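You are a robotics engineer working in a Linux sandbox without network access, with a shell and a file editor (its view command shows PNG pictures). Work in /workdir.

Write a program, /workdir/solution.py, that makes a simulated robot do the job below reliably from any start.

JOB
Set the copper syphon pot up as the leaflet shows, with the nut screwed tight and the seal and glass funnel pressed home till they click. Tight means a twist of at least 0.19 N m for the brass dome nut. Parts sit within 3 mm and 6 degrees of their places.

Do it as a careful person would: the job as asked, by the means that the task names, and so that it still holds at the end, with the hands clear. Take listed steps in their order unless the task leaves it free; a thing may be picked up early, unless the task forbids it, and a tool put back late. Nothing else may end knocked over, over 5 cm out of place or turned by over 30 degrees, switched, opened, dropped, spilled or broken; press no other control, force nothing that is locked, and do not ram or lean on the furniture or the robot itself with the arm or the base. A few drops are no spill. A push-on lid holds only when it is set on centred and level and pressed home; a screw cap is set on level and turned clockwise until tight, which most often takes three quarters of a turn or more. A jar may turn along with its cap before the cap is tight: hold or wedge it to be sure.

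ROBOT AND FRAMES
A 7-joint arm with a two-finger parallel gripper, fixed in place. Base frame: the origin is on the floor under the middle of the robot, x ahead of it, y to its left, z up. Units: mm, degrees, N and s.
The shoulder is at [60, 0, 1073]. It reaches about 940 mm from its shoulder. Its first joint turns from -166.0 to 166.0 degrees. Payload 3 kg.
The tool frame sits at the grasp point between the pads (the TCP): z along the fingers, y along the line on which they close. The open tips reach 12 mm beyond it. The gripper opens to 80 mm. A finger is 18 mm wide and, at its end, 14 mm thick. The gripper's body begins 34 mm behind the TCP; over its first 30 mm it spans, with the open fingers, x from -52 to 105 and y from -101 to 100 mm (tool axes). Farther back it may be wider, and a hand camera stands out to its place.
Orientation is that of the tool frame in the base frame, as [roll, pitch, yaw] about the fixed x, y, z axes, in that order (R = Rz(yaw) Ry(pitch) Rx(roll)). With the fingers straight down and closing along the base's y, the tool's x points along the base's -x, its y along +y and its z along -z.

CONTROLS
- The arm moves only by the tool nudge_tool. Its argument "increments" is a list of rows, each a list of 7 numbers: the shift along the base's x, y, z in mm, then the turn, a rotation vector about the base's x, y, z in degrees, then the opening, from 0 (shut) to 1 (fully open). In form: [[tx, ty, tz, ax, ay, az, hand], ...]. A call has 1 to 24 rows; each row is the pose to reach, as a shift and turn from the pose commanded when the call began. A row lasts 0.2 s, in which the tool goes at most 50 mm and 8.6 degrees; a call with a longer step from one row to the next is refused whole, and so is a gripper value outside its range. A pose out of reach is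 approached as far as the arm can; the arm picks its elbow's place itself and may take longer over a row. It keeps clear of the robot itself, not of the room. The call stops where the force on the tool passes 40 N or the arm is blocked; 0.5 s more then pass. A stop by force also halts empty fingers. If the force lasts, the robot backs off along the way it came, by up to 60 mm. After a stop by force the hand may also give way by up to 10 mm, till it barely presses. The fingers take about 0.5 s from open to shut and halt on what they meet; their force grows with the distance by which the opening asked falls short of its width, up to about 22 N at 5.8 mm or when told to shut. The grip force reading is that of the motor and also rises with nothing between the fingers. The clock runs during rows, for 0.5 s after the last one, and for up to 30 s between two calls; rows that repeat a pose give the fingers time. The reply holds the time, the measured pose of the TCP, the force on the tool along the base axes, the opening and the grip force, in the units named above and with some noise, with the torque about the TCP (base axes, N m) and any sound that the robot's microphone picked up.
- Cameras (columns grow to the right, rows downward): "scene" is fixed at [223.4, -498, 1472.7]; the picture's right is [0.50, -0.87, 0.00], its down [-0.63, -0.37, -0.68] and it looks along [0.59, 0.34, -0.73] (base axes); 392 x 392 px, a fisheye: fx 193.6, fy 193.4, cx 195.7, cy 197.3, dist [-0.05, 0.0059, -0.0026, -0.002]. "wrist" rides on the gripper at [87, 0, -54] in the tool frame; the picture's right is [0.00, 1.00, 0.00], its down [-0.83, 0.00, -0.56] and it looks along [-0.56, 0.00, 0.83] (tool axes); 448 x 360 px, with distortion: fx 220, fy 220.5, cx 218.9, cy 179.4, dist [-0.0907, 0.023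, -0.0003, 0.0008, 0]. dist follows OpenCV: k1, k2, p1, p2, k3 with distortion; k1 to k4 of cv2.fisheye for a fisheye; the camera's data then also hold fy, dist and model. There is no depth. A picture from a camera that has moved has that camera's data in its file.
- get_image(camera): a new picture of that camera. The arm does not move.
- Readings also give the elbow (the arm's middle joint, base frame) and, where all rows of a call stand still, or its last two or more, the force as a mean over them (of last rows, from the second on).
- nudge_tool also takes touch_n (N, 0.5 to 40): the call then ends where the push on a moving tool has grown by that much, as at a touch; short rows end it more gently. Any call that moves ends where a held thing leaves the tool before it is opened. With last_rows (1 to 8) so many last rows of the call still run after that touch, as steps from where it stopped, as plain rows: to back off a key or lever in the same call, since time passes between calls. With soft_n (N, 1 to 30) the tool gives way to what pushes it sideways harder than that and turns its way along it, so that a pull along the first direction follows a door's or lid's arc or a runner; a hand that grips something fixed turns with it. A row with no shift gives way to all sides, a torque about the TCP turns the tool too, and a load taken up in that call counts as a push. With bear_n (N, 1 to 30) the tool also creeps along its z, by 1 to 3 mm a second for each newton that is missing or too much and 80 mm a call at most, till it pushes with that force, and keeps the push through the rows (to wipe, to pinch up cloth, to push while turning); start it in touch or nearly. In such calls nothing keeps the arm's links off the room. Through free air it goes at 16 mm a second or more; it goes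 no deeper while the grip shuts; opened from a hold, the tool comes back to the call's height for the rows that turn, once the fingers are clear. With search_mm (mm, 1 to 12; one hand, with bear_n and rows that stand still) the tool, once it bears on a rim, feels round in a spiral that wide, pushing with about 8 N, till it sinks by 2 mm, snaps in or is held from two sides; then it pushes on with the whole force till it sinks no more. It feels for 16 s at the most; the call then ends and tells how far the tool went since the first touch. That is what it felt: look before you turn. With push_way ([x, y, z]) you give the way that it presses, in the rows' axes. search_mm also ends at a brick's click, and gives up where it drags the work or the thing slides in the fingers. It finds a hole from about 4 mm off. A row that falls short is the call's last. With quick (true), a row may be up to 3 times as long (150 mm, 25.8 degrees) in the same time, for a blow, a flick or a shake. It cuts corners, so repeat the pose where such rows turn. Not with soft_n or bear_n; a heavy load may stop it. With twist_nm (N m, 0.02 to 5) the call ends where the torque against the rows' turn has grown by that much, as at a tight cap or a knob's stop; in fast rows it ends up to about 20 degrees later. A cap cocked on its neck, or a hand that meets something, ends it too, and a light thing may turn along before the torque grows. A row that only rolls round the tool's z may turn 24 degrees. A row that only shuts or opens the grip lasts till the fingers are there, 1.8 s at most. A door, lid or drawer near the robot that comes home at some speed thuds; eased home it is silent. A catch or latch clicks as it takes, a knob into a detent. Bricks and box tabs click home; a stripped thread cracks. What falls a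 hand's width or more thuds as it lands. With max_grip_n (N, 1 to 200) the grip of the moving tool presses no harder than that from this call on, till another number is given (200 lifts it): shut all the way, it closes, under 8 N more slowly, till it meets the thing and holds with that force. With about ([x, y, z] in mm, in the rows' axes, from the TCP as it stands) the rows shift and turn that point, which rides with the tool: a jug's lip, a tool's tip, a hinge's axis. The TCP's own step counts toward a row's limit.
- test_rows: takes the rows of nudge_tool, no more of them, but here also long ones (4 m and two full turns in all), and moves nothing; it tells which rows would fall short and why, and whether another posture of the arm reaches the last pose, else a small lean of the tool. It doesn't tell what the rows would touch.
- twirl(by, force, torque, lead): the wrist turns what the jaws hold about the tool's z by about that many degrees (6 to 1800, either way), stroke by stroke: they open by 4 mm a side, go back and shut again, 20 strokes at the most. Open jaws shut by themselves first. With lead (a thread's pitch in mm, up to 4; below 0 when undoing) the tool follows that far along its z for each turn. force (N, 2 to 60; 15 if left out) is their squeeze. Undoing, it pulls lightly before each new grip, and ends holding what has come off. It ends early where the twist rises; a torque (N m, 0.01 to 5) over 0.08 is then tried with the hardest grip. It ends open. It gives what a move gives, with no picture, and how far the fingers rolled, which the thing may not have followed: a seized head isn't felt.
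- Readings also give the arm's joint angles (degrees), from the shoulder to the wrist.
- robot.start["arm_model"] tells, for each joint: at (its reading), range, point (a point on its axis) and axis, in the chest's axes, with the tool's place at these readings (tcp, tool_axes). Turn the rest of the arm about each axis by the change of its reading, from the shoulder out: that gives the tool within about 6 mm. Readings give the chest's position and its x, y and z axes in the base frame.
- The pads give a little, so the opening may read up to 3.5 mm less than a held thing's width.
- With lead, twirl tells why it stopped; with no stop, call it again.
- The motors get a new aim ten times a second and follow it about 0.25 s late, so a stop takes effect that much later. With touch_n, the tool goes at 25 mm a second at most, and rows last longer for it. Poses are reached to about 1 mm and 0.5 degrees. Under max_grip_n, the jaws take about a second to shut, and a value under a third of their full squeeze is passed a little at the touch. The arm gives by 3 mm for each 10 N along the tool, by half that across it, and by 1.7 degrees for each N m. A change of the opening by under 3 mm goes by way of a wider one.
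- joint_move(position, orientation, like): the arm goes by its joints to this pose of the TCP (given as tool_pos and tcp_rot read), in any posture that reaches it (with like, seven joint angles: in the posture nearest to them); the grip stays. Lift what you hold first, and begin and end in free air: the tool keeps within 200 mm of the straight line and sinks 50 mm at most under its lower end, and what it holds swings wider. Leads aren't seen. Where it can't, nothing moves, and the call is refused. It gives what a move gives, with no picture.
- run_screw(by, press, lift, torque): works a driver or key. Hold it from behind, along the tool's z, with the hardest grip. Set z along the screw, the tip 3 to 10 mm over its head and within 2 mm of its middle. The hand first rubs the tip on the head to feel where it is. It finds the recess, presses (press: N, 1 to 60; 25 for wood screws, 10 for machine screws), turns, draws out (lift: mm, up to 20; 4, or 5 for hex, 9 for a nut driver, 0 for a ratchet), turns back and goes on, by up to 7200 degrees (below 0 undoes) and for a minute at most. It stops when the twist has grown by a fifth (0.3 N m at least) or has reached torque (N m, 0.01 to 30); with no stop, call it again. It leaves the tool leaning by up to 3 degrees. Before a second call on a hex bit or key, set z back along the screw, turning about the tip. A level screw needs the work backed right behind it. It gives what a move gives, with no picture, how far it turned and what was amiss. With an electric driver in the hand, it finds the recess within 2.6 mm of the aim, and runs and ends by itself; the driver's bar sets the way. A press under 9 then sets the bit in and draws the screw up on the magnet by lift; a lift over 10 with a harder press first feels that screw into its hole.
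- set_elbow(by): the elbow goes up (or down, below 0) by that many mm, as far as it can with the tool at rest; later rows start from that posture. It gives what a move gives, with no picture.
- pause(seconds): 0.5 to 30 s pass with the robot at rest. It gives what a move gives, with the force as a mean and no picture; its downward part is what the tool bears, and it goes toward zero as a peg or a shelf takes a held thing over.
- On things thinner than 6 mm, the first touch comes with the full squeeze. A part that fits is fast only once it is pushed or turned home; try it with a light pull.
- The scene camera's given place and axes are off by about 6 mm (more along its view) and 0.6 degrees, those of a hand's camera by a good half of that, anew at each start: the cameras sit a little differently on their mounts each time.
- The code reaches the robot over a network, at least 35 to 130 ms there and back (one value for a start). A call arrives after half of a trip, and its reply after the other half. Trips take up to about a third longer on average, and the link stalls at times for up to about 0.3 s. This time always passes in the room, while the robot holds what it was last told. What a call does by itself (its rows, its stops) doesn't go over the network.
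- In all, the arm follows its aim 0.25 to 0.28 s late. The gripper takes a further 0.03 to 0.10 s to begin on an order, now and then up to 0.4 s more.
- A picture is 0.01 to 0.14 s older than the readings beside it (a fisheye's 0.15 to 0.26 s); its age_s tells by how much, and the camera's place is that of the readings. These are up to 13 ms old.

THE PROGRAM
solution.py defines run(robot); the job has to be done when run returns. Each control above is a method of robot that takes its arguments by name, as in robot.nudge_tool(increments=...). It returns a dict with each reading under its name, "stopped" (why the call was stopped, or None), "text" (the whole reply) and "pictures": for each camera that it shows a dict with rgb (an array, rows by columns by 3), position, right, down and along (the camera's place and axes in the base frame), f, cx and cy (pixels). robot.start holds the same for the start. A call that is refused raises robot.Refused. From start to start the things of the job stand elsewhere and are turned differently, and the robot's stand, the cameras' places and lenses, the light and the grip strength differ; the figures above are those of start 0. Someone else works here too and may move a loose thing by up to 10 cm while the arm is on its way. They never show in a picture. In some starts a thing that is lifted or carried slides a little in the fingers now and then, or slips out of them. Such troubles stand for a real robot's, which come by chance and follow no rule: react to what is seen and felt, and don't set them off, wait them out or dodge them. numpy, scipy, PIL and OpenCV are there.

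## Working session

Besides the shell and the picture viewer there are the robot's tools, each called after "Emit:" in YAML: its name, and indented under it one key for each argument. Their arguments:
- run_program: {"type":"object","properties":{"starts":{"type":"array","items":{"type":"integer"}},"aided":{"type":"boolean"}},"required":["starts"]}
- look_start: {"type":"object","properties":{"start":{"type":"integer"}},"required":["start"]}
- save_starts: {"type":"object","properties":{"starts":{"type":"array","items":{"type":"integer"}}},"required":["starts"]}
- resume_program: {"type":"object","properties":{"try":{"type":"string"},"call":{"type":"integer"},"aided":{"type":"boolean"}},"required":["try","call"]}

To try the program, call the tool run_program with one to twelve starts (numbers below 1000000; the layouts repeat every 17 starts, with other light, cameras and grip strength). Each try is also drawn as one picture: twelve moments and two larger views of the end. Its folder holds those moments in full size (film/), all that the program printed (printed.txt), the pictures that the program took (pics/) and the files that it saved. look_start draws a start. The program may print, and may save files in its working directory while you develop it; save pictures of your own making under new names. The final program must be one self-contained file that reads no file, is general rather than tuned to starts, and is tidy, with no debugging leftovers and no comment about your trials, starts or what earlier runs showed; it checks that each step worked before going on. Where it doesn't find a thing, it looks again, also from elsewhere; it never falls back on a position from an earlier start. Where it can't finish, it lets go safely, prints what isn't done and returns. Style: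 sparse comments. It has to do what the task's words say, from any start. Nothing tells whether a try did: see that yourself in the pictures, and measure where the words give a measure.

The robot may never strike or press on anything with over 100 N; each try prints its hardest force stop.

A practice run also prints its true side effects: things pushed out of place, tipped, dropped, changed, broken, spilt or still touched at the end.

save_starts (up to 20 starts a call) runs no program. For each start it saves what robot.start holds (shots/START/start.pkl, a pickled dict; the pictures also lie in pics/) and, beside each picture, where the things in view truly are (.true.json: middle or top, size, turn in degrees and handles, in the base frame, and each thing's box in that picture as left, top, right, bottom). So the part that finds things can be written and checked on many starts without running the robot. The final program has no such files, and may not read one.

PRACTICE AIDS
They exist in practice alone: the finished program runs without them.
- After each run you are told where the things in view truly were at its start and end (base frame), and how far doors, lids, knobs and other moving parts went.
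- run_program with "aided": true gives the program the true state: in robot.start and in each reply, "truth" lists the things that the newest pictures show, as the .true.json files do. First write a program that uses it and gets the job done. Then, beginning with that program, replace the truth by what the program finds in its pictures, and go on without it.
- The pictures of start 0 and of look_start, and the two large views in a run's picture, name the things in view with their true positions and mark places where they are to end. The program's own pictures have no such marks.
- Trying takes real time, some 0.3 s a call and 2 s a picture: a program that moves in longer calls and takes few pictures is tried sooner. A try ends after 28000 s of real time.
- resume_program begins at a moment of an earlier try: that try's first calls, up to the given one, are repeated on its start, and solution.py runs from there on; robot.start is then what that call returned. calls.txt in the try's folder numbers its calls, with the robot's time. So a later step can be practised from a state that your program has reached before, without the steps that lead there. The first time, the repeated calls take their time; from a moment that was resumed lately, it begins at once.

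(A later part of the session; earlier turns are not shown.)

```bash
cd /workdir && cat src/30_vision.py src/35_calibration.py
```

```text
# ---------------------------------------------------------------- vision

FINGER = [(0, 12), (0, -6), (6, -8), (12, -20), (0, -26), (0, -36), (26, -36), (26, -23), (14, -4), (14, 12)]


def sample(image, uv):
    flat = uv.reshape(-1, 2).astype(np.float32)
    rows = -(-len(flat) // 4096)
    grid = np.zeros((rows * 4096, 2), np.float32) if rows > 1 else np.zeros((max(1, len(flat)), 2), np.float32)
    grid[:len(flat)] = flat
    values = cv2.remap(image, grid.reshape(max(rows, 1), -1, 2), None, cv2.INTER_LINEAR)
    return values.reshape(len(grid), -1)[:len(flat)].reshape(*uv.shape[:-1], -1 if len(flat) else 3)


class View:
    """One hand-camera picture with its edge fields and the pose it was taken from."""

    def __init__(self, picture, tool, width, mount):
        self.rgb, self.tool, self.width = np.asarray(picture["rgb"]), tool, width
        self.focal = np.array([picture["f"], picture.get("fy", picture["f"])])
        self.centre = np.array([picture["cx"], picture["cy"]])
        self.dist = np.array(picture["dist"], float)
        self.image = cv2.GaussianBlur(self.rgb.astype(np.float32), (0, 0), 0.6)
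        gx, gy = (cv2.Scharr(self.image, -1, *d, scale=1 / 32) for d in ((1, 0), (0, 1)))
        tensor = 0
        for weights in ((0.58, 0.58, 0.58), (1.4, -1.4, 0), (0.6, 0.6, -1.2)):
            x, y = gx @ np.float32(weights), gy @ np.float32(weights)
            tensor = tensor + np.dstack([x * x - y * y, 2 * x * y, x * x + y * y])
        self.floor = (2.5 + 0.045 * cv2.GaussianBlur(self.image.mean(2), (0, 0), 6)) ** 2
        self.tensor = tensor / self.floor[..., None]
        self.remount(mount)

    def remount(self, mount):
        self.camera = self.tool @ mount
        self.eye = self.camera[:3, 3]
        self.free = np.ones(self.rgb.shape[:2], np.uint8)
        for side, k in itertools.product((1, -1), ((0, 1, 2, 8, 9), (2, 3, 7, 8), (3, 4, 5, 6, 7))):
            corners = [(x, side * (self.width / 2 + FINGER[i][0]), FINGER[i][1]) for i in k for x in (-10, 10)]
            cv2.fillConvexPoly(self.free, cv2.convexHull(self.project(apply(self.tool, corners)).round().astype(np.int32)), 0)
        self.free[int(self.project(apply(self.tool, [(20, -50, -36)]))[0, 1]):] = 0
        self.free = cv2.erode(self.free, np.ones((5, 5), np.uint8), borderValue=0)
        field = self.tensor[..., :2] / (self.tensor[..., 2:] + 1)
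        self.field = np.dstack([field, np.ones_like(self.floor)]) * self.free[..., None]

    def project(self, points):
        c = (points - self.eye) @ self.camera[:3, :3]
        depth = np.maximum(c[..., 2], 1e-3)
        x, y = np.clip(c[..., 0] / depth, -3, 3), np.clip(c[..., 1] / depth, -3, 3)
        k1, k2, p1, p2 = self.dist[:4]
        r2 = x * x + y * y
        gain = 1 + r2 * (k1 + r2 * k2)
        u = x * gain + 2 * p1 * x * y + p2 * (r2 + 2 * x * x)
        v = y * gain + 2 * p2 * x * y + p1 * (r2 + 2 * y * y)
        return np.stack([u, v], -1) * self.focal + self.centre

    def rays(self, uv):
        """Unit rays in the camera's own axes."""
        K = np.array([[self.focal[0], 0, self.centre[0]], [0, self.focal[1], self.centre[1]], [0, 0, 1]])
        flat = cv2.undistortPointsIter(np.array(uv, float).reshape(-1, 1, 2), K, self.dist, None, None, (3, 30, 1e-9))
        return unit(np.c_[flat[:, 0], np.ones(len(flat))])

    def sees(self, points):
        return sample(self.field, self.project(points))[..., 2] > 0.99

    def outline(self, shape, T, others=(), spacing=2.5):
        """The body's unhidden edge points, with their normals in the picture."""
        step = max(0.8, spacing * norm(apply(T, shape.middle) - self.eye) / self.focal[0])
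        P, D = shape.edges(apply(inv(T), self.eye), step)
        P, D = apply(T, P), D @ T[:3, :3].T
        for other, place in others:
            back = inv(place)
            keep = ~other.hides(apply(back, P), apply(back, self.eye), 0.3)
            P, D = P[keep], D[keep]
        return self.with_normals(P, D)

    def with_normals(self, P, D):
        along = self.project(P + 0.1 * D) - self.project(P)
        keep = norm(along) > 0.025 * self.focal[0] / norm(P - self.eye)
        return P[keep], unit(along[keep])[:, ::-1] * [1, -1]

    def agreement(self, uv, normals, blur=0):
        """Sum of edge agreement and count of free points, over the last but one axis of uv."""
        field = cv2.GaussianBlur(self.field, (0, 0), blur) if blur else self.field
        f, (x, y) = sample(field, uv), np.moveaxis(normals, -1, 0)
        return (f[..., 0] * (x * x - y * y) + f[..., 1] * 2 * x * y).sum(-1), f[..., 2].sum(-1)

    def nearest_edges(self, P, normals, reach):
        """For each point, the offset in pixels to the picture's edge along its normal, and a weight."""
        steps = np.arange(-reach - 0.5, reach + 0.6, 0.5)
        t = sample(self.tensor, self.project(P)[:, None] + steps[:, None] * normals[:, None])
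        x, y = normals.T[:, :, None]
        aligned = t[..., 0] * (x * x - y * y) + t[..., 1] * 2 * x * y
        power = np.sqrt(np.maximum(aligned + t[..., 2], 0) / 2)
        before, here, after = power[:, :-2], power[:, 1:-1], power[:, 2:]
        merit = (np.maximum(aligned, 0) / (t[..., 2] + 1))[:, 1:-1] * ((here >= before) & (here > after))
        best = (merit * (1 + here) ** 0.3 * np.exp(-(steps[1:-1] / reach) ** 2)).argmax(1)
        at = np.arange(len(P)), best
        fine = 0.25 * (after[at] - before[at]) / np.maximum(2 * here[at] - before[at] - after[at], 1e-6)
        return steps[1:-1][best] + np.clip(fine, -0.25, 0.25), merit[at]


def freedom(shift, turns, R=np.eye(3)):
    """Columns are the moves (shift, turn) that a fit may make, each as large as its likely error."""
    spread = np.array([*shift, *turns], float)
    return (np.kron(np.eye(2), R) * spread)[:, spread > 0]


def moved(T, move, pivot):
    R = turn(*move[3:])
    return pose(pivot + move[:3] + R @ (T[:3, 3] - pivot), R @ T[:3, :3])


def slopes(view, P, normals, pivot):
    """How far each edge point moves along its normal for each mm and degree of the body's motion."""
    uv = view.project(P)
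    g = np.stack([((view.project(P + 0.05 * e) - uv) * normals).sum(1) / 0.05 for e in np.eye(3)], 1)
    return np.c_[g, np.radians(np.cross(P - pivot, g))]


def refine(shape, T, views, moves, others=(), pivot=None, prior=None, reaches=(3, 2.5, 2, 1.5, 1.5)):
    """Fits a pose to the edges; returns it, the share of edge points that match, and their number."""
    prior = T if prior is None else prior
    pivot = shape.middle if pivot is None else pivot
    matched = total = 0
    for reach in reaches:
        centre, J, r, w = apply(T, pivot), [], [], []
        for view in views:
            P, normals = view.outline(shape, T, others)
            keep = view.sees(P)
            if keep.sum() > 4:
                offset, weight = view.nearest_edges(P[keep], normals[keep], reach)
                J.append(slopes(view, P[keep], normals[keep], centre) @ moves)
                r.append(offset)
                w.append(weight)
        if not J:
            return T, 0.0, 0
        J, r, w = np.vstack(J), np.concatenate(r), np.concatenate(w)
        gone = np.linalg.pinv(moves) @ np.r_[centre - apply(prior, pivot), rotvec(T[:3, :3] @ prior[:3, :3].T)]
        x = np.zeros(len(gone))
        for scale in (reach, reach / 2, reach / 3, reach / 3):
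            weight = 0.5 * w / (1 + ((r - J @ x) / scale) ** 2)
            x = np.linalg.solve((J.T * weight) @ J + np.eye(len(x)), (J.T * weight) @ r - gone)
        T = moved(T, moves @ x, centre)
        matched, total = (np.minimum(1, 2 * w) * np.exp(-(r - J @ x) ** 2)).sum(), len(r)
    return T, matched / total, total



# ---------------------------------------------------------------- the camera's true seat

FINGER_EDGES = np.array([
    [(9, 12.7, 9.25), (9, 0, 8.9)], [(9, 9.3, -5.9), (9, 9.15, 6.7)], [(9, 14.3, -6.1), (9, 14.2, 6.7)],
    [(-9, 8, -5.9), (-9, 1.6, -5.7)], [(9, 7.7, -6.05), (9, 0.1, -6)], [(9, 26.5, -22.3), (9, 17.1, -8.5)],
    [(9, 18.1, -21.9), (9, 9.7, -9)], [(-7.5, 8.55, -5.75), (7, 7.5, -6.7)], [(-9, 15.7, -21.5), (-9, 8.9, -8.4)]])


def landmarks(view):
    gray = cv2.resize(cv2.cvtColor(view.rgb, cv2.COLOR_RGB2GRAY), None, fx=2, fy=2, interpolation=cv2.INTER_CUBIC)
    mask = cv2.resize(cv2.erode(view.free, np.ones((7, 7), np.uint8)), None, fx=2, fy=2)
    points, marks = cv2.SIFT_create(contrastThreshold=0.015, enable_precise_upscale=True).detectAndCompute(gray, mask)
    return (view.rays([(np.array(p.pt) - 0.5) / 2 for p in points]), marks) if len(points) > 8 else None


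def finger_misses(view, reach):
    """Rows of how the fingers' edges miss those in the picture: slopes for a move of the camera, then the offset."""
    edges = FINGER_EDGES + [0, view.width / 2, 0]
    start, end = apply(view.tool, np.vstack([edges, edges * [1, -1, 1]])).swapaxes(0, 1)
    k, s = subdivide(norm(end - start), 1.0)
    P, normals = view.with_normals(start[k] + s[:, None] * (end - start)[k], unit(end - start)[k])
    offset, weight = view.nearest_edges(P, normals, reach)
    return np.c_[slopes(view, P, normals, view.eye) @ np.kron(np.eye(2), view.camera[:3, :3]), offset][weight > 0.5]


def calibrate(views, mount):
    """The mount with which rays to the same landmark meet and the fingers show where they are."""
    found = [(k, marks) for k, marks in enumerate(map(landmarks, views)) if marks]
    pairs = [(i, j, *rays_i[best.queryIdx], *rays_j[best.trainIdx])
             for (i, (rays_i, marks_i)), (j, (rays_j, marks_j)) in itertools.combinations(found, 2)
             for best, second in cv2.BFMatcher().knnMatch(marks_i, marks_j, k=2) if best.distance < 0.72 * second.distance]
    if len(pairs) < 100:
        raise Trouble("too little is seen to check the camera")
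    pairs, tools = np.array(pairs), np.array([view.tool for view in views])

    def misses(x, pairs, fingers):
        cameras = tools @ mount @ pose(x[:3], turn(*x[3:]))
        A, B = cameras[pairs[:, 0].astype(int)], cameras[pairs[:, 1].astype(int)]
        a, b = np.einsum("nij,nj->ni", A[:, :3, :3], pairs[:, 2:5]), np.einsum("nij,nj->ni", B[:, :3, :3], pairs[:, 5:])
        across_a, across_b = np.cross(B[:, :3, 3] - A[:, :3, 3], a), np.cross(B[:, :3, 3] - A[:, :3, 3], b)
        rays = views[0].focal[0] * (across_a * b).sum(1) / np.hypot(norm(across_a), norm(across_b))
        return np.r_[rays, fingers @ np.r_[x, 1]]

    none = np.zeros((0, 7))
    for scale, reach in ((3, 0), (1, 0), (1, 4), (0.5, 2.5), (0.3, 1.5)):
        near = pairs[abs(misses(np.zeros(6), pairs, none)) < 4 * scale]
        fingers = np.vstack([finger_misses(view, reach) for view in views]) if reach else none
        x = least_squares(misses, np.zeros(6), args=(near, fingers), loss="cauchy", f_scale=scale).x
        mount = mount @ pose(x[:3], turn(*x[3:]))
        for view in views:
            view.remount(mount)
    return mount
```

```bash
cd /workdir && cat src/40_body.py src/50_arm.py src/60_bench.py
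```

```text
# ---------------------------------------------------------------- the robot's body

PALM = [(20, -34), (-20, -34), (-21, -50), (-31, -92), (-31, -100), (-20, -126), (20, -126), (31, -100), (31, -92), (21, -50)]
HAND_SKIN = Shape(
    Prism([PALM], -102, 102, axes=(0, 2, 1)),
    Prism([[(-53, -40), (-53, -92), (-20, -92), (-20, -40)]], -21, 21, axes=(0, 2, 1)),
    Prism([[(99, -45), (74, -61), (90, -84), (114, -68)]], -21, 21, axes=(0, 2, 1)),
    Prism([[(90, -66), (28, -94), (28, -106), (90, -80)]], -8, 8, axes=(0, 2, 1)),
    Prism([[(-32, -90), (32, -90), (32, 0), (-32, 0)]], -170, -122),
    Lathe([(0, -200), (48, -200), (48, -118), (0, -118)])).skin
FINGER_SKIN = Prism([FINGER[::-1]], -9.5, 9.5, axes=(1, 2, 0)).skin(4)


def aim(yaw, lean=0.0):
    """Hand orientation whose camera faces along yaw; a positive lean tips the fingers that way."""
    return turn(z=yaw) @ turn(y=-lean) @ np.diag([-1.0, 1.0, -1.0])


def facing(T):
    """The hand's yaw, unwound so that the last joint stays within its range."""
    outward = heading(T[:2, 3]) + 45
    return outward + wrap(heading(T[:3, 1]) - 90 - outward)


def stride(A, B, step, degrees=5.0, eased=False):
    """Poses from A (left out) to B."""
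    spin = facing(B) - facing(A)
    spin = wrap(spin) if abs(spin) > 320 else spin
    unspun = pose(B[:3, 3], turn(z=-spin) @ B[:3, :3])
    distance, angle = apart(A, unspun)
    count = max(distance / step, np.hypot(spin, angle) / degrees, 1e-3)
    shares = np.linspace(0, 1, int(np.ceil(count * 1.5 if eased else count)) + 1)[1:]
    poses = []
    for s in shares ** 2 * (3 - 2 * shares) if eased else shares:
        T = blend(A, unspun, s)
        poses.append(pose(T[:3, 3], turn(z=s * spin) @ T[:3, :3]))
    return poses


def backed(T, distance):
    return shifted(T, -distance * T[:3, 2])


def finger_points(width):
    finger = FINGER_SKIN + [0, width / 2, 0]
    return np.vstack([finger, finger * [1, -1, 1]])


class Chain:
    """The arm's kinematics."""
    GIRTH = np.array([35, 35, 50, 55, 52, 42, 35, 57, 57, 70])

    def __init__(self, start):
        model, chest = start["arm_model"], pose(start["chest position"], np.array(start["chest axes"]).T)
        self.zero, self.range = np.array(model["at"]), np.array(model["range"])
        self.points, self.axes = apply(chest, model["point"]), unit(model["axis"]) @ chest[:3, :3].T
        self.tool = chest @ pose(model["tcp"], Rotation.from_matrix(np.array(model["tool_axes"]).T).as_matrix())
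        self.shoulder = self.points[0]

    def forward(self, q):
        R, t, points, axes = np.eye(3), np.zeros(3), [], []
        for point, axis, angle in zip(self.points, self.axes, np.radians(q - self.zero)):
            points.append(R @ point + t)
            axes.append(R @ axis)
            R = R @ cv2.Rodrigues(axis * angle)[0]
            t = points[-1] - R @ point
        return pose(t, R) @ self.tool, np.array(points), np.array(axes)

    def solve(self, T, q, rounds=6):
        """The joint angles for T that lie nearest to q, or None."""
        for _ in range(rounds):
            X, points, axes = self.forward(q)
            miss = np.r_[T[:3, 3] - X[:3, 3], 200 * np.radians(rotvec(T[:3, :3] @ X[:3, :3].T))]
            if norm(miss) < 0.7:
                return q
            J = np.vstack([np.cross(axes, X[:3, 3] - points).T, 200 * axes.T])
            change = np.degrees(J.T @ np.linalg.solve(J @ J.T + 30 * np.eye(6), miss))
            q = q + change * min(1, 20 / abs(change).max())
        return None

    def slack(self, q):
        return min((q - self.range[:, 0]).min(), (self.range[:, 1] - q).min(), q[3] - 40)

    def postures(self, T):
        """Elbow-up postures that reach T, the easiest first."""
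        found, outward = [], heading(T[:3, 3] - self.shoulder)
        for elbow, forearm in itertools.product((0, 30, -30, 55, -55), (0, 130, -130)):
            roll = wrap(outward - facing(T) - forearm + 45) - 45
            q = self.solve(T, np.array([outward - 0.85 * elbow, 40, elbow, 90, forearm, 45, roll]), 30)
            if q is not None:
                q[4], q[6] = wrap(q[4]), wrap(q[6] + 45) - 45
                if self.slack(q) > 4:
                    found.append(q)
        return sorted(found, key=lambda q: abs(q[2]) + 0.3 * abs(q[4]))

    def links(self, q):
        """Centres of the balls, of radii GIRTH, that stand for the wrist and forearm."""
        T, points, axes = self.forward(q)
        wrist, along, across, roll = points[5], axes[4], axes[5], apply(T, (0, 0, -207))
        offsets = ((0, 0), (0, 80), (60, 80), (130, 75), (210, 0), (280, 0))
        return np.array([roll, roll - 35 * T[:3, 2], (roll + wrist) / 2,
                         *(wrist - a * along + b * across for a, b in offsets), points[3]])

    def stretch(self, T):
        """How far the wrist is from the shoulder with the tool at T."""
        d = apply(T, (0, 0, -207)) - self.shoulder
        along = d @ T[:3, 2]
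        return np.hypot(np.sqrt(d @ d - along ** 2) - 88, along)


# ---------------------------------------------------------------- moving the arm

class Trouble(Exception):
    """A step did not go as it should."""


class Arm:
    def __init__(self, robot):
        self.robot, self.chain = robot, Chain(robot.start)
        self.note(robot.start)
        self.opening = self.width
        camera = robot.start["pictures"]["wrist"]
        axes = Rotation.from_matrix(np.array([camera["right"], camera["down"], camera["along"]]).T)
        self.mount = inv(self.tool) @ pose(camera["position"], axes.as_matrix())

    def note(self, reply):
        self.reply, self.stopped = reply, reply["stopped"]
        self.tool = pose(reply["tool_pos"], Rotation.from_euler("xyz", reply["tcp_rot"], degrees=True).as_matrix())
        self.width, self.joints = reply["width"], np.array(reply["joint angles"])
        self.force = np.array(reply.get("mean force", reply["wrist_force"]))

    def rows(self, poses):
        hand = float(np.clip(self.opening / 80, 0, 1))
        return [[*(T[:3, 3] - self.tool[:3, 3]).tolist(), *rotvec(T[:3, :3] @ self.tool[:3, :3].T).tolist(), hand]
                for T in poses]

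    def nudge(self, poses, **options):
        self.note(self.robot.nudge_tool(increments=self.rows(poses), **options))

    def go(self, *stops, step=45.0, **options):
        poses = [T for A, B in zip((self.tool, *stops), stops) for T in stride(A, B, step, 7.5, eased=True)]
        for k in range(0, len(poses), 22):
            self.nudge(poses[k:k + 22], **options)
            if self.stopped:
                raise Trouble("the arm was stopped: " + self.stopped)
        distance, angle = apart(self.tool, stops[-1])
        if distance > 8 or angle > 4:
            raise Trouble("the arm fell short")

    def swing(self, q):
        """Changes posture in short legs, so that the hand's way is known."""
        for leg in np.linspace(self.joints, q, int(abs(q - self.joints).max() / 50) + 2)[1:]:
            T = self.chain.forward(leg)[0]
            angles = Rotation.from_matrix(T[:3, :3]).as_euler("xyz", degrees=True)
            self.note(self.robot.joint_move(position=T[:3, 3].tolist(), orientation=angles.tolist(), like=leg.tolist()))

    def settle(self, T, within=0.35):
        for _ in range(5):
            miss = T[:3, 3] - self.tool[:3, 3]
            if norm(miss[:2]) < within and abs(miss[2]) < 2 * within and apart(T, self.tool)[1] < 0.4:
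                break
            self.nudge(stride(self.tool, T, 5, 2) + [T])

    def feel(self, T, force, step=2.0):
        """Moves toward T till something pushes back; tells whether it did."""
        while norm(T[:3, 3] - self.tool[:3, 3]) > 1.5:
            poses = stride(self.tool, T, step)
            self.nudge(poses[:24], touch_n=force)
            if self.stopped or len(poses) <= 24:
                break
        return bool(self.stopped)

    def grip(self, opening, **options):
        self.opening = opening
        self.nudge([self.tool] * 3, **options)

    def weigh(self):
        self.note(self.robot.pause(seconds=0.8))
        return self.force

    def look(self):
        self.weigh()
        picture = self.robot.get_image(camera="wrist")["pictures"]["wrist"]
        return View(picture, self.tool, self.width, self.mount)


# ---------------------------------------------------------------- keeping clear

BACKDROP = Shape(Prism([[(135, 0), (520, 0), (520, 290), (290, 290)]], -30, 450, axes=(1, 2, 0)),
                 Prism([[(290, 0), (520, 0), (520, 290), (290, 290)]], -400, -30, axes=(1, 2, 0)))


class Bench:
    """What stands on the table, and how much room it leaves the arm."""

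    def __init__(self, chain):
        self.chain, self.places, self.table = chain, {}, TABLE_HEIGHT

    def things(self, *skip):
        return [(SHAPES[name], place) for name, place in self.places.items() if name not in skip]

    def gap(self, points, skip=(), girth=None):
        girth = np.zeros(len(points)) if girth is None else girth
        gap = min(60.0, (points[:, 2] - girth).min() - self.table)
        lo, hi = points.min(0), points.max(0)
        behind = [(BACKDROP, self.places["stand"])] if "stand" in self.places else []
        for shape, place in self.things(*skip) + behind:
            middle, reach = apply(place, shape.middle), gap + girth.max()
            if norm(middle - np.clip(middle, lo, hi)) - shape.radius < reach:
                local = apply(inv(place), points)
                near = ((local > shape.lo - reach) & (local < shape.hi + reach)).all(1)
                if near.any():
                    gap = min(gap, (shape.distance(local[near]) - girth[near]).min())
        return gap

    def room(self, T, width, name):
        """Clearance of the hand as it works on a part; its fingertips may come close to what is below."""
        fingers = apply(T, finger_points(width))
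        if self.gap(fingers, [name]) < 0.3:
            return -1.0
        return min(self.gap(apply(T, HAND_SKIN), [name]), 2 * self.gap(fingers + 10 * UP, [name]))

    def trace(self, stops, q):
        """The arm's clearances along a path and the posture at its end; no posture if the joints can't follow."""
        gaps = []
        for T in [stops[0]] + [T for A, B in zip(stops, stops[1:]) for T in stride(A, B, 20, 6)]:
            q = self.chain.solve(T, q)
            if q is None or (gaps and self.chain.slack(q) < 2):
                return np.array([-99.0]), None
            gaps.append(self.gap(self.chain.links(q), girth=Chain.GIRTH))
        return np.array(gaps), q

    def detours(self, A, B):
        def via(T, rise, inward):
            top = max(A[2, 3], B[2, 3]) + rise
            return shifted(T, np.r_[-inward * unit(T[:2, 3] - self.chain.shoulder[:2]), top - T[2, 3]])

        ways = [[A, B]]
        for rise, inward in itertools.product((0, 50, 110, 180, 260, 340), (0, 60, 130, 220)):
            a, b = via(A, rise, inward), via(B, rise, inward)
            ways += [[A, a, B], [A, b, B], [A, a, b, B]]
            if inward:
                ways += [[A, via(A, rise, 0), b, B], [A, a, via(B, rise, 0), B]]
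        ways = [way for way in ways if all(self.chain.stretch(T) < 714 for T in way)]
        return sorted(ways, key=lambda way: sum(apart(*leg)[0] + 30 for leg in zip(way, way[1:])))

    def route(self, A, q, stops, load):
        """A clear way from A to the first stop, in a posture that can go on through the other stops."""
        ends = [(T[:3, 3], 0.9 * self.gap(apply(T, load)) - 1) for T in (A, stops[0])]
        gaps = {}

        def clear(T, margin):
            key = T.round(3).tobytes()
            if key not in gaps:
                gaps[key] = self.gap(apply(T, load))
            return gaps[key] >= min(margin, *(gap + 0.1 * norm(T[:3, 3] - p) for p, gap in ends))

        ways, tries = self.detours(A, stops[0]), 0
        for margin, way in itertools.product((28, 14, 6), ways):
            if all(clear(T, margin) for leg in zip(way, way[1:]) for T in stride(*leg, 18, 6)[::-1]):
                room, there = self.trace(way, q)
                if there is not None and room.min() > min(15, room[0] - 2) and self.trace(stops, there)[0].min() > 12:
                    return way[1:]
                tries += 1
                if tries > 9:
                    break
        return None

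    def aloft(self, T, load):
        """A pose with the hand turned as at T, high over the table and near the robot."""
        out = T[:2, 3] - self.chain.shoulder[:2]
        drop = -(load @ T[2, :3]).min()
        return pose((*(self.chain.shoulder[:2] + unit(out) * min(norm(out), 620)), self.table + 420 + drop), T[:3, :3])

    def posture(self, stops):
        """A posture in which the arm can work through these stops, or None."""
        for q in self.chain.postures(stops[0]):
            gaps, end = self.trace(stops, q)
            if gaps.min() > 20 and min(self.chain.slack(q), self.chain.slack(end)) > 8:
                return q
        return None

    def best(self, options):
        """Of (merit, stops) pairs, the best that the arm can reach."""
        for merit, stops in sorted(options, key=lambda option: -option[0])[:30]:
            if self.posture(stops) is not None:
                return merit, stops
        return -99.0, None
```

```bash
cd /workdir && cat src/70_job.py dev/log.py dev/e3.py
```

```text
# ---------------------------------------------------------------- the job

class Grip:
    """A way to hold a part: where, how wide it is there, the hand's lean and, unless it is round, the hand's yaws."""

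    def __init__(self, point, width, lean, back=0.0, yaws=None, play=0):
        self.point, self.width, self.lean, self.back, self.yaws, self.play = point, width, lean, back, yaws, play
        self.level = lean < 0
        self.wide = min(80, width + (10 if self.level else 18))


def grips(height, width, *leans, **options):
    return [Grip((0, 0, height), width, lean, **options) for lean in leans]


class Step:
    """One panel of the leaflet: a part is drawn `lift` upward and lowered by `rise` onto a point of another part."""

    def __init__(self, name, onto, seat, lift, rise, entry, ways):
        self.name, self.onto, self.seat, self.grips = name, onto, seat, ways
        self.lift, self.rise, self.entry = lift, rise, entry


STEPS = [
    Step("burner", "stand", (*HEARTH, 13), 40, 25, 6, grips(24, 56, 15, 22)),
    Step("wick holder", "burner", (0, 0, 24), 22, 30, 13, grips(29, 22, -60, -65, -55, back=4)),
    Step("snuffer", "wick holder", (0, 0, 24), 40, 30, 15, grips(17, 20, 10, 20)),
    Step("windscreen", "burner", (0, 0, 24), 40, 68, 8, grips(46, 56.8, 15, 22)),
    Step("fork arm", "stand", (*POST, 190), 45, 38, 19,
         [Grip((20.2, 0, 14), 68.3, 0, yaws=(90, -90)), Grip((30, 0, 14), 18, 0, yaws=(0, 180))]),
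    Step("nut", "stand", (*POST, 199), 45, 30, 10, grips(15, 25.6, 0)),
    Step("globe", "fork arm", (76, 0, -91), 60, 12.5, 7, grips(116, 56, 15, 22, 30)),
    Step("seal", "globe", (0, 0, 102), 40, 30, 10, grips(24, 42, 0)),
    Step("funnel", "seal", (0, 0, -78), 115, 118, 98, grips(200, 72, 22, 30)),
    Step("filter", "funnel", (0, 0, 100), 45, 130, 10, grips(99, 13, 12)),
    Step("lid", "funnel", (0, 0, 205), 40, 25, 5, grips(29, 16, 12, 20)),
    Step("stirrer", "stand", (*TUBE, 19), 40, 60, 42, grips(127, 4, 40, 50, 60, back=8, yaws=(0, 180), play=45)),
]


class Job:
    def __init__(self, robot):
        self.robot, self.arm = robot, Arm(robot)
        self.bench = Bench(self.arm.chain)
        self.places = self.bench.places
        self.held = self.hold = None

    def load(self):
        points = [HAND_SKIN, finger_points(max(self.arm.opening, self.arm.width))]
        return np.vstack(points + ([apply(self.hold, SHAPES[self.held].skin)] if self.held else []))

    def travel(self, *stops):
        """Brings the hand to the first stop, in a posture that can go on through the others."""
        arm, bench, load = self.arm, self.bench, self.load()
        way = bench.route(arm.tool, arm.joints, stops, load)
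        if way is None:
            q, high = bench.posture(stops), bench.aloft(stops[0], load)
            q = None if q is None else bench.trace([stops[0], high], q)[1]
            up = bench.route(arm.tool, arm.joints, [bench.aloft(arm.tool, load)], load)
            if q is None or up is None:
                raise Trouble("no clear way")
            arm.go(*up)
            arm.swing(q)
            way = bench.route(arm.tool, arm.joints, stops, load)
            if way is None:
                raise Trouble("no clear way")
        arm.go(*way, step=35 if self.held else 45)

    def rate(self, step, grip, stops, width, spent=0):
        strain = max(self.arm.chain.stretch(T) for T in stops)
        if strain > 712:
            return -99.0
        room = 18
        for T in (*stops[1:], stops[0], blend(stops[0], stops[1], 0.6)):
            room = min(room, self.bench.room(T, width, step.name)) if room > 0 else room
        spent += abs(wrap(facing(stops[1]) - heading(stops[1][:2, 3]) - 180 * grip.level))
        return room - 0.02 * spent - 0.15 * max(0, strain - 690)

    def pick_stops(self, step, grip, yaw):
        grasp = backed(pose(apply(self.places[step.name], grip.point), aim(yaw, grip.lean)), grip.back)
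        lifted = raised(grasp, step.lift)
        return [backed(grasp, 80), grasp, lifted, backed(lifted, 70)] if grip.level else [backed(grasp, 55), grasp, lifted]

    def plan_pick(self, step, grip):
        place = self.places[step.name]
        outward = heading(place[:2, 3] - self.arm.chain.shoulder[:2])
        if grip.yaws:
            choices = [(heading(place[:3, 0]) + yaw + off, 5 * abs(off))
                       for yaw in grip.yaws for off in range(-grip.play, grip.play + 1, 5)]
        else:
            choices = [(outward + off, 0) for off in (range(132, 229, 3) if grip.level else range(-108, 200, 6))]
        options = [(self.pick_stops(step, grip, yaw), spent) for yaw, spent in choices]
        return self.bench.best([(self.rate(step, grip, stops, grip.wide, spent), stops) for stops, spent in options])

    def seat(self, step):
        return self.places[step.onto] @ pose(step.seat)

    def place_stops(self, step, hold, spin):
        home = self.seat(step) @ pose(R=turn(z=spin)) @ inv(hold)
        stops = [raised(home, step.rise), home, backed(home, 55)]
        if step.name == "globe":
            stops.insert(0, shifted(stops[0], 90 * self.seat(step)[:3, 0]))
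        return stops

    def plan_place(self, step, grip, hold):
        spins = {"fork arm": [0], "stirrer": [0, 180]}.get(step.name, range(0, 360, 12))
        options = [self.place_stops(step, hold, spin) for spin in spins]
        return self.bench.best([(self.rate(step, grip, stops, grip.width + 6), stops) for stops in options])

    def expected_hold(self, step, grip, grasp):
        place = self.places[step.name]
        if grip.play:
            place = pose(place[:3, 3], turn(z=facing(grasp)))
        return inv(grasp) @ place

    def plan(self, step):
        """The grip that leaves most room both where the part stands and where it goes."""
        best = (-50, None, None)
        for grip in step.grips:
            merit, stops = self.plan_pick(step, grip)
            if merit > best[0]:
                merit = min(merit, self.plan_place(step, grip, self.expected_hold(step, grip, stops[1]))[0])
                best = max(best, (merit, grip, stops), key=lambda option: option[0])
            if best[0] > 7:
                break
        return best


# ---- dev logging
import pickle, os
SHOTS, CALLS, TRUTH, LABEL = [], [], {}, ['']
class Spy:
    def __init__(s, robot):
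        s._r = robot; s.start = robot.start; s.Refused = robot.Refused; s.last = robot.start; s._truth(robot.start)
    def _truth(s, r):
        for t in r.get('truth') or []: TRUTH[t['name']] = t
    def __getattr__(s, n):
        f = getattr(s._r, n)
        def g(**kw):
            r = f(**kw); s._truth(r)
            if n == 'get_image':
                SHOTS.append(dict(name=LABEL[0], pic=r['pictures'][kw['camera']], p=np.array(s.last['tool_pos']), R=Rotation.from_euler('xyz', s.last['tcp_rot'], degrees=True).as_matrix(), width=s.last['width'], truth=dict(TRUTH), fresh=[t['name'] for t in r.get('truth') or []], call=len(CALLS)))
            elif 'tool_pos' in r: s.last = r
            CALLS.append((n, LABEL[0], kw, {k: v for k, v in r.items() if k not in ('pictures', 'truth')}))
            return r
        return g
def dump(**extra):
    pickle.dump(SHOTS, open('shots.pkl', 'wb')); pickle.dump(CALLS, open('calls.pkl', 'wb')); pickle.dump(extra, open('extra.pkl', 'wb'))
def say(arm, *a):
    r = arm.reply
    more = [l for l in r['text'].split('\n') if not l.startswith(('time_s', 'tool_pos', 'tcp_rot', 'wrist_force', 'moment', 'width', 'grip_force', 'joint', 'elbow', 'chest', 'mean force', 'truth'))]
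    print(f'[{len(CALLS)}]', *a, r['tool_pos'], 'F', r.get('mean force', r['wrist_force']), 'M', r['moment'], 'w', r['width'], 'q', [round(x) for x in r['joint angles']], ' | '.join(more)[:300])
KEY = {'holder': 'wick holder', 'arm': 'fork arm'}
def true_places(ts=None):
    d = {}
    for t in (ts or TRUTH).values():
        n = t['name'].split()[-1]; n = KEY.get(n, n)
        if n in SHAPES:
            R = turn(z=t['yaw']); d[n] = pose(np.array(t['centre']) - R @ SHAPES[n].middle, R)
            if t['tilt'] < 1: d[n][2, 3] = t['foot_top_z'][0]
    return d

TODO = range(4, 12)
PUSH = {'nut': (5,), 'seal': (5, 9, 13, 17, 22, 28), 'funnel': (5, 9, 13, 17, 22, 28)}
def run(robot):
    j = Job(Spy(robot)); arm = j.arm; W = j.places
    def look(label):
        LABEL[0] = label; v = arm.look(); LABEL[0] = ''; return v
    def told(n):
        for t in TRUTH.values():
            if t['name'].endswith(n): print('   truth', t['name'], t['centre'], t['yaw'], t['tilt'], t['foot_top_z'])
    try:
        if arm.tool[2, 3] < 1140: arm.go(pose((*arm.tool[:2, 3], 1150), arm.tool[:3, :3]))
        arm.go(pose((400, 400, 1200), aim(45))); look('over')
        W.update(true_places())
        W['stand'] = pose((535, 493, 750), turn(z=-45))
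        for k, v in ON_BOARD.items():
            if k not in W: W[k] = W['board'] @ pose(v)
        def do(st):
            print('=====', st.name, 'call', len(CALLS))
            for _ in range(3):
                m, g, stops = j.plan(st); arm.opening = g.wide
                j.travel(*stops); look(st.name + ' ready'); told(st.name)
                new = true_places()[st.name]; d = apart(new, W[st.name])[0]; W[st.name] = new
                if d < 2.5: break
                print('MOVED', d)
            stops = j.pick_stops(st, g, facing(stops[1]))
            arm.settle(stops[0])
            if arm.feel(backed(stops[1], 3), 4, 5): say(arm, 'touched on approach')
            arm.settle(stops[1]); say(arm, 'at grasp', stops[1][:3, 3].round(1))
            arm.grip(0); say(arm, 'shut')
            j.hold = j.expected_hold(st, g, arm.tool); j.hold[1, 3] = (j.expected_hold(st, g, stops[1]))[1, 3]; j.held = st.name; del W[st.name]
            arm.go(*stops[2:], step=12); say(arm, 'lifted', arm.weigh()); look(st.name + ' held'); told(st.name)
            m, stops = j.plan_place(st, g, j.hold)
            j.travel(*stops); say(arm, 'hover'); look(st.name + ' hover'); told(st.name); told(st.onto)
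            W[st.onto] = true_places()[st.onto]
            spin = heading((inv(j.seat(st)) @ raised(stops[-2], 0) @ j.hold)[:3, 0])
            stops = j.place_stops(st, j.hold, 0 if st.name == 'fork arm' else spin)
            if st.name == 'globe': arm.settle(stops[0]); arm.feel(stops[1], 4, 5); say(arm, 'slid in')
            home = stops[-2]
            arm.feel(raised(home, min(st.rise, st.entry + 9)), 3, 5); arm.settle(raised(home, min(st.rise, st.entry + 8))); say(arm, 'entry', home[:3, 3].round(1)); look(st.name + ' entry'); told(st.name)
            arm.feel(raised(home, -8), 3); say(arm, 'felt', (arm.tool[:3, 3] - home[:3, 3]).round(1), arm.weigh()); look(st.name + ' felt'); told(st.name)
            rel = lambda: (arm.tool[:3, 3] - home[:3, 3]).round(1)
            if rel()[2] > {'fork arm': 3, 'nut': 8.7, 'seal': 8.5, 'funnel': 80}.get(st.name, 999):
                arm.nudge([arm.tool] * 5, bear_n=6, search_mm=3, push_way=[0, 0, -1]); say(arm, 'searched', rel())
            for f in PUSH.get(st.name, ()):
                if 'click' in arm.reply['text']: break
                arm.nudge([arm.tool] * 10, bear_n=f, push_way=[0, 0, -1]); say(arm, 'bear', f, rel()); look(st.name + ' bear'); told(st.name)
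            if st.name == 'nut':
                told('arm')
                arm.nudge([pose(arm.tool[:3, 3], turn(z=-15 * k) @ arm.tool[:3, :3]) for k in range(1, 9)], bear_n=6); say(arm, 'turned', rel()); look('nut turned'); told('nut'); told('arm')
            for _ in range(5):
                if arm.weigh()[2] < 1: break
                arm.nudge([raised(arm.tool, arm.force[2] / 3.5)] * 3); say(arm, 'eased', rel())
            if st.name == 'nut':
                for _ in range(2):
                    arm.note(arm.robot.twirl(by=1700, force=20, torque=0.26, lead=1.25)); say(arm, 'twirl', rel(), arm.reply['tcp_rot']); look('nut twirl'); told('nut'); told('arm'); told('stand')
            arm.grip(min(80, g.width + 8)); say(arm, 'opened', (arm.tool[:3, 3] - home[:3, 3]).round(1))
            look(st.name + ' open'); told(st.name)
            W[st.name] = j.seat(st) if not g.play else home @ j.hold; j.held = None
            arm.go(backed(arm.tool, 55), step=15); look(st.name + ' done'); told(st.name)
            if st.name != 'fork arm': W[st.name] = true_places()[st.name]
            if st.name == 'nut': W['fork arm'] = true_places()['fork arm']
        for st in [STEPS[k] for k in TODO]:
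            for _ in range(3):
                try: do(st); break
                except Trouble as e:
                    say(arm, 'TROUBLE', e)
                    if 'left the tool' not in str(e): return
                    j.held = None; arm.opening = 80; arm.go(raised(arm.tool, 40)); look('lost'); told(st.name); W[st.name] = true_places()[st.name]
    except Trouble as e: say(arm, 'TROUBLE', e)
    finally: dump()
```

```bash
cd /workdir && cat dev/load.py dev/shapes.py dev/lay.py dev/show.py dev/e5.py dev/p.sh; ls runs | tail -30; ls runs/020_start0; cat runs/020_start0/printed.txt | head -20
```

```text
import glob, pickle, sys, time
for _f in sorted(glob.glob('/workdir/src/[1-8]*.py')): exec(compile(open(_f).read(),_f,'exec'))
MOUNT = pose((86.8, 0, -54.1), np.array([[0, 1, 0], [-0.82681, 0, -0.56248], [-0.56248, 0, 0.82681]]).T)
def given(p): return pose(p['position'],Rotation.from_matrix(np.array([p['right'],p['down'],p['along']]).T).as_matrix())
def views_of(S,mount=MOUNT):
    """old shots (no pause): tool from the camera's place, with the constant bias taken out"""
    G=[given(x['pic'])@inv(MOUNT) for x in S]; d=np.median([x['p']-g[:3,3] for x,g in zip(S,G)],0); w=np.median([rotvec(x['R']@g[:3,:3].T) for x,g in zip(S,G)],0)
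    V=[View(x['pic'],pose(g[:3,3]+d,turn(*w)@g[:3,:3]),x.get('width') or 80,mount) for x,g in zip(S,G)]
    for v,x in zip(V,S): v.name,v.truth,v.fresh=x.get('name'),x.get('truth'),x.get('fresh')
    return V
def run_views(run,mount=MOUNT): return views_of(pickle.load(open(glob.glob(f'/workdir/runs/{run}*/shots.pkl')[0],'rb')),mount)
def overlay(view,shape,T,others=(),size=420,label=''):
    P,n=view.outline(shape,T,others); k=view.sees(P); uv=view.project(P)
    if k.sum()<3: k[:]=True
    if len(uv)==0: uv=view.project(apply(T,shape.skin)); k=np.ones(len(uv),bool)
    lo,hi=uv[k].min(0),uv[k].max(0); c=(lo+hi)/2; h=max((hi-lo).max()/2+8,20); sc=size/(2*h)
    M=np.array([[-sc,0,size/2+sc*c[0]],[0,-sc,size/2+sc*c[1]]])
    im=cv2.warpAffine(view.rgb,M,(size,size),flags=cv2.INTER_CUBIC)
    for p,ok in zip(uv@M[:,:2].T+M[:,2],k): cv2.circle(im,tuple((np.clip(p,-999,9999)*16).round().astype(int).tolist()),16,(0,255,255) if ok else (255,0,255),-1,cv2.LINE_AA,4)
    cv2.putText(im,label,(3,14),0,.45,(0,0,0),3);cv2.putText(im,label,(3,14),0,.45,(255,255,0),1)
    return im
def sheet(ims,cols=4,f='/workdir/tmp/s.png'):
    ims=list(ims)
    while len(ims)%cols: ims.append(np.zeros_like(ims[0]))
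    cv2.imwrite(f,np.vstack([np.hstack(ims[i:i+cols]) for i in range(0,len(ims),cols)])[...,::-1])
KEY={'holder':'wick holder','arm':'fork arm'}
def true_pose(t):
    n=t['name'].split()[-1]; n=KEY.get(n,n)
    if n not in SHAPES: return n,None
    R=turn(z=t['yaw']); return n,pose(np.array(t['centre'])-R@SHAPES[n].middle,R)
def true_poses(ts):
    d={n:T for n,T in map(true_pose,ts) if T is not None}
    for t in ts:
        n,T=true_pose(t)
        if T is not None and t['tilt']<1: d[n][2,3]=t['foot_top_z'][0]
    return d
def survey(s, mount=None):
    f=sorted(glob.glob(f'/workdir/runs/02[01]_start{s}/shots.pkl'))[0]; S=pickle.load(open(f,'rb'))
    if mount is None: mount=pickle.load(open('/workdir/tmp/cal.pkl','rb'))[s]
    return views_of(S,mount),S[-1]['truth']
def six(C): return np.r_[C[:3,3],rotvec(C[:3,:3])]
np.set_printoptions(suppress=True,linewidth=170,precision=2)
exec(open('/workdir/dev/load.py').read())
import os
def allviews():
    f='/workdir/tmp/allviews.pkl'
    M=pickle.load(open('/workdir/tmp/cal.pkl','rb'))[0]
    return [v for r in ('005','011','012','014','016','018','019') for v in run_views(r,M)]
def tpose(v,name):
    ts=v.truth.values() if isinstance(v.truth,dict) else v.truth
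    for t in ts:
        n,T=true_pose(t)
        if n==name and (v.fresh is None or t['name'] in v.fresh) and t.get('tilt',9)<1.5:
            T[2,3]=t['foot_top_z'][0]+(0.3 if t['tilt'] else 0); return T
def others(v,name):
    ts=v.truth.values() if isinstance(v.truth,dict) else v.truth
    return [(SHAPES[n],T) for n,T in true_poses([t for t in ts if t.get('tilt',9)<1.5]).items() if n!=name]
def cases(V,name,far=260):
    out=[]
    for v in V:
        if not v.truth: continue
        T=tpose(v,name)
        if T is None: continue
        d=norm(apply(T,SHAPES[name].middle)-v.eye)
        if d<far and v.sees(apply(T,SHAPES[name].skin)).mean()>.4 and (abs(v.project(apply(T,SHAPES[name].skin))-(224,180))<(224,180)).mean()>(.9 if name in('stand','funnel') else .99): out.append((d,v,T))
    out.sort(key=lambda c:c[0]); keep=[]
    for c in out:
        e=apply(inv(c[2]),c[1].eye); e=np.r_[norm(e[:2]),e[2]] if SHAPES[name].round else e
        if all(norm(e-k[3])>12 for k in keep): keep.append((*c,e))
    return [c[1:3] for c in keep]
def fitted(v,T,name):
    sh=SHAPES[name]; on=abs(T[2,3]-750)<.1
    return refine(sh,T,[v],freedom((1,1,0 if on else .4),(0 if on else .5,0 if on else .5,0 if sh.round else 1)),others(v,name))
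if __name__=='__main__':
    V=allviews(); ims=[]; n=int(sys.argv[1])
    for name in sys.argv[2:]:
        C=cases(V,name,400 if name in('stand','board') else 260); print(name,len(C))
        for v,T in [C[int(i)] for i in np.linspace(0,min(len(C)-1,2*n),n)]:
            F,q,m=fitted(v,T,name); ims.append(overlay(v,SHAPES[name],F,others(v,name),384,f'{name} {v.name} {q:.2f} {(F-T)[:3,3].round(1)}'))
    sheet(ims,5)
exec(open('/workdir/dev/load.py').read())
import json
def layout(s):
    t={x['name']:x for c in('wrist','scene') for x in json.load(open(f'/workdir/shots/{s}/pics/000_{c}.true.json'))['things']}
    W=true_poses(t.values()); g=W['globe']; R=g[:3,:3]
    W['board']=pose(g[:3,3]-R@np.array(ON_BOARD['globe']),R)
    for k,v in ON_BOARD.items(): W[k]=W['board']@pose(v)
    W['stand']=pose((535,493,750),turn(z=-45)); return W
class Fake:
    def __init__(s,n): s.start=pickle.load(open(f'/workdir/shots/{n}/start.pkl','rb'))
ch=Chain(Fake(0).start)
import sys, pickle, cv2, numpy as np
run=sys.argv[1]; sc=float(sys.argv[2]); cols=int(sys.argv[3])
S=pickle.load(open(f'{run}/shots.pkl','rb'))
idx=[int(x) for x in sys.argv[4:]] or range(len(S))
ims=[]
for i in idx:
    im=cv2.resize(S[i]['pic']['rgb'][::-1,::-1],None,fx=sc,fy=sc,interpolation=cv2.INTER_CUBIC).copy()
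    cv2.putText(im,f"{i} {S[i]['name'] or ''}",(5,15),0,0.5,(0,255,255),1); ims.append(im)
while len(ims)%cols: ims.append(np.zeros_like(ims[0]))
cv2.imwrite('/workdir/tmp/s.png',np.vstack([np.hstack(ims[i:i+cols]) for i in range(0,len(ims),cols)])[...,::-1])

SURVEY = [((400, 400, 1200), 45, 0), ((300, 390, 1100), 45, -15), ((330, 520, 1100), 0, -10), ((400, 600, 1120), -40, 0), ((470, 470, 1130), -20, 20),
          ((500, 300, 1100), 45, -20), ((520, 320, 1100), 90, 10), ((600, 390, 1120), 140, 0), ((480, 500, 1120), 185, -15), ((480, 470, 1120), 235, 0)]
def run(robot):
    j = Job(Spy(robot)); arm = j.arm
    try:
        if arm.tool[2, 3] < 1140: arm.go(pose((*arm.tool[:2, 3], 1150), arm.tool[:3, :3]))
        for p, yaw, lean in SURVEY:
            arm.go(pose(p, aim(yaw, lean))); say(arm, 'at'); arm.look()
    except Trouble as e: say(arm, 'TROUBLE', e)
    finally: dump()
#!/bin/bash
sed -E 's/ q \[[^]]*\]//; s/the commanded pose is now the measured one//; s/the tool went since the first touch/went/' /workdir/runs/$1*/printed.txt | cut -c1-${2:-260}
007_start15
008_start15
009_start0
010_start0
011_start0
012_start0
013_start0
014_start0
015_start0
016_start0
017_start0
018_start0
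019_start0
020_start0
020_start1
020_start10
020_start11
020_start2
020_start3
020_start4
020_start5
020_start6
020_start7
020_start8
020_start9
021_start12
021_start13
021_start14
021_start15
021_start16
calls.pkl
calls.txt
extra.pkl
film
film.png
pics
printed.txt
shots.pkl
solution.py
[2] at [399.5, 398.0, 1200.5] F [-0.4, 0.2, -0.1] M [0.0, -0.03, -0.02] w 80.1 q [62, -7, -12, 108, -1, 80, 6] 
[4] at [301.6, 393.5, 1098.5] F [0.5, 0.2, -0.9] M [0.04, 0.02, 0.01] w 80.1 q [65, -7, -7, 120, 2, 81, 12] 
[6] at [329.6, 516.2, 1099.4] F [0.5, 0.0, -0.3] M [0.0, -0.02, 0.01] w 80.1 q [64, 8, -5, 104, 10, 74, 56] 
[8] at [399.1, 601.9, 1122.9] F [-0.2, -0.4, 0.4] M [-0.03, 0.03, 0.02] w 80.1 q [71, 26, -14, 76, 7, 79, 97] 
[10] at [469.8, 469.9, 1128.7] F [1.2, 0.2, 0.4] M [-0.03, -0.01, 0.01] w 80.1 q [71, 8, -18, 102, -18, 65, 80] 
[12] at [500.6, 300.6, 1099.7] F [-0.2, -0.2, -0.6] M [-0.01, -0.01, 0.0] w 80.1 q [56, 10, -22, 100, 0, 91, -11] 
[14] at [521.3, 318.8, 1099.0] F [-0.9, 0.0, 1.0] M [0.01, 0.0, -0.03] w 80.1 q [53, -2, -21, 118, 9, 59, -62] 
[16] at [600.1, 390.1, 1120.0] F [0.4, 0.1, 0.3] M [0.03, 0.0, 0.0] w 80.1 q [54, 21, -23, 84, 8, 76, -109] 
[18] at [478.8, 500.9, 1121.1] F [0.9, 0.2, 0.0] M [0.02, 0.03, -0.01] w 80.1 q [65, 12, -13, 100, -10, 60, -128] 
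[20] at [480.3, 469.6, 1120.5] F [0.4, 0.2, 0.4] M [0.0, 0.03, 0.02] w 80.1 q [55, 13, -8, 94, 2, 73, -188] 
```

View /workdir/start0/pics/000_scene.png

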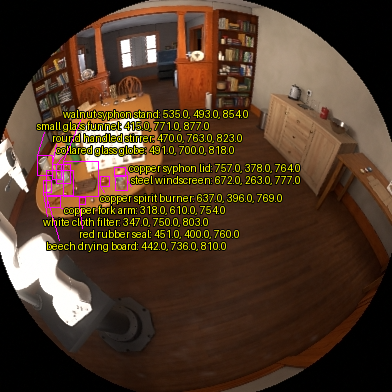

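```bash
cd /workdir && python3 dev/show.py runs/020_start3 1.0 4 && echo ok
```

```text
ok
```

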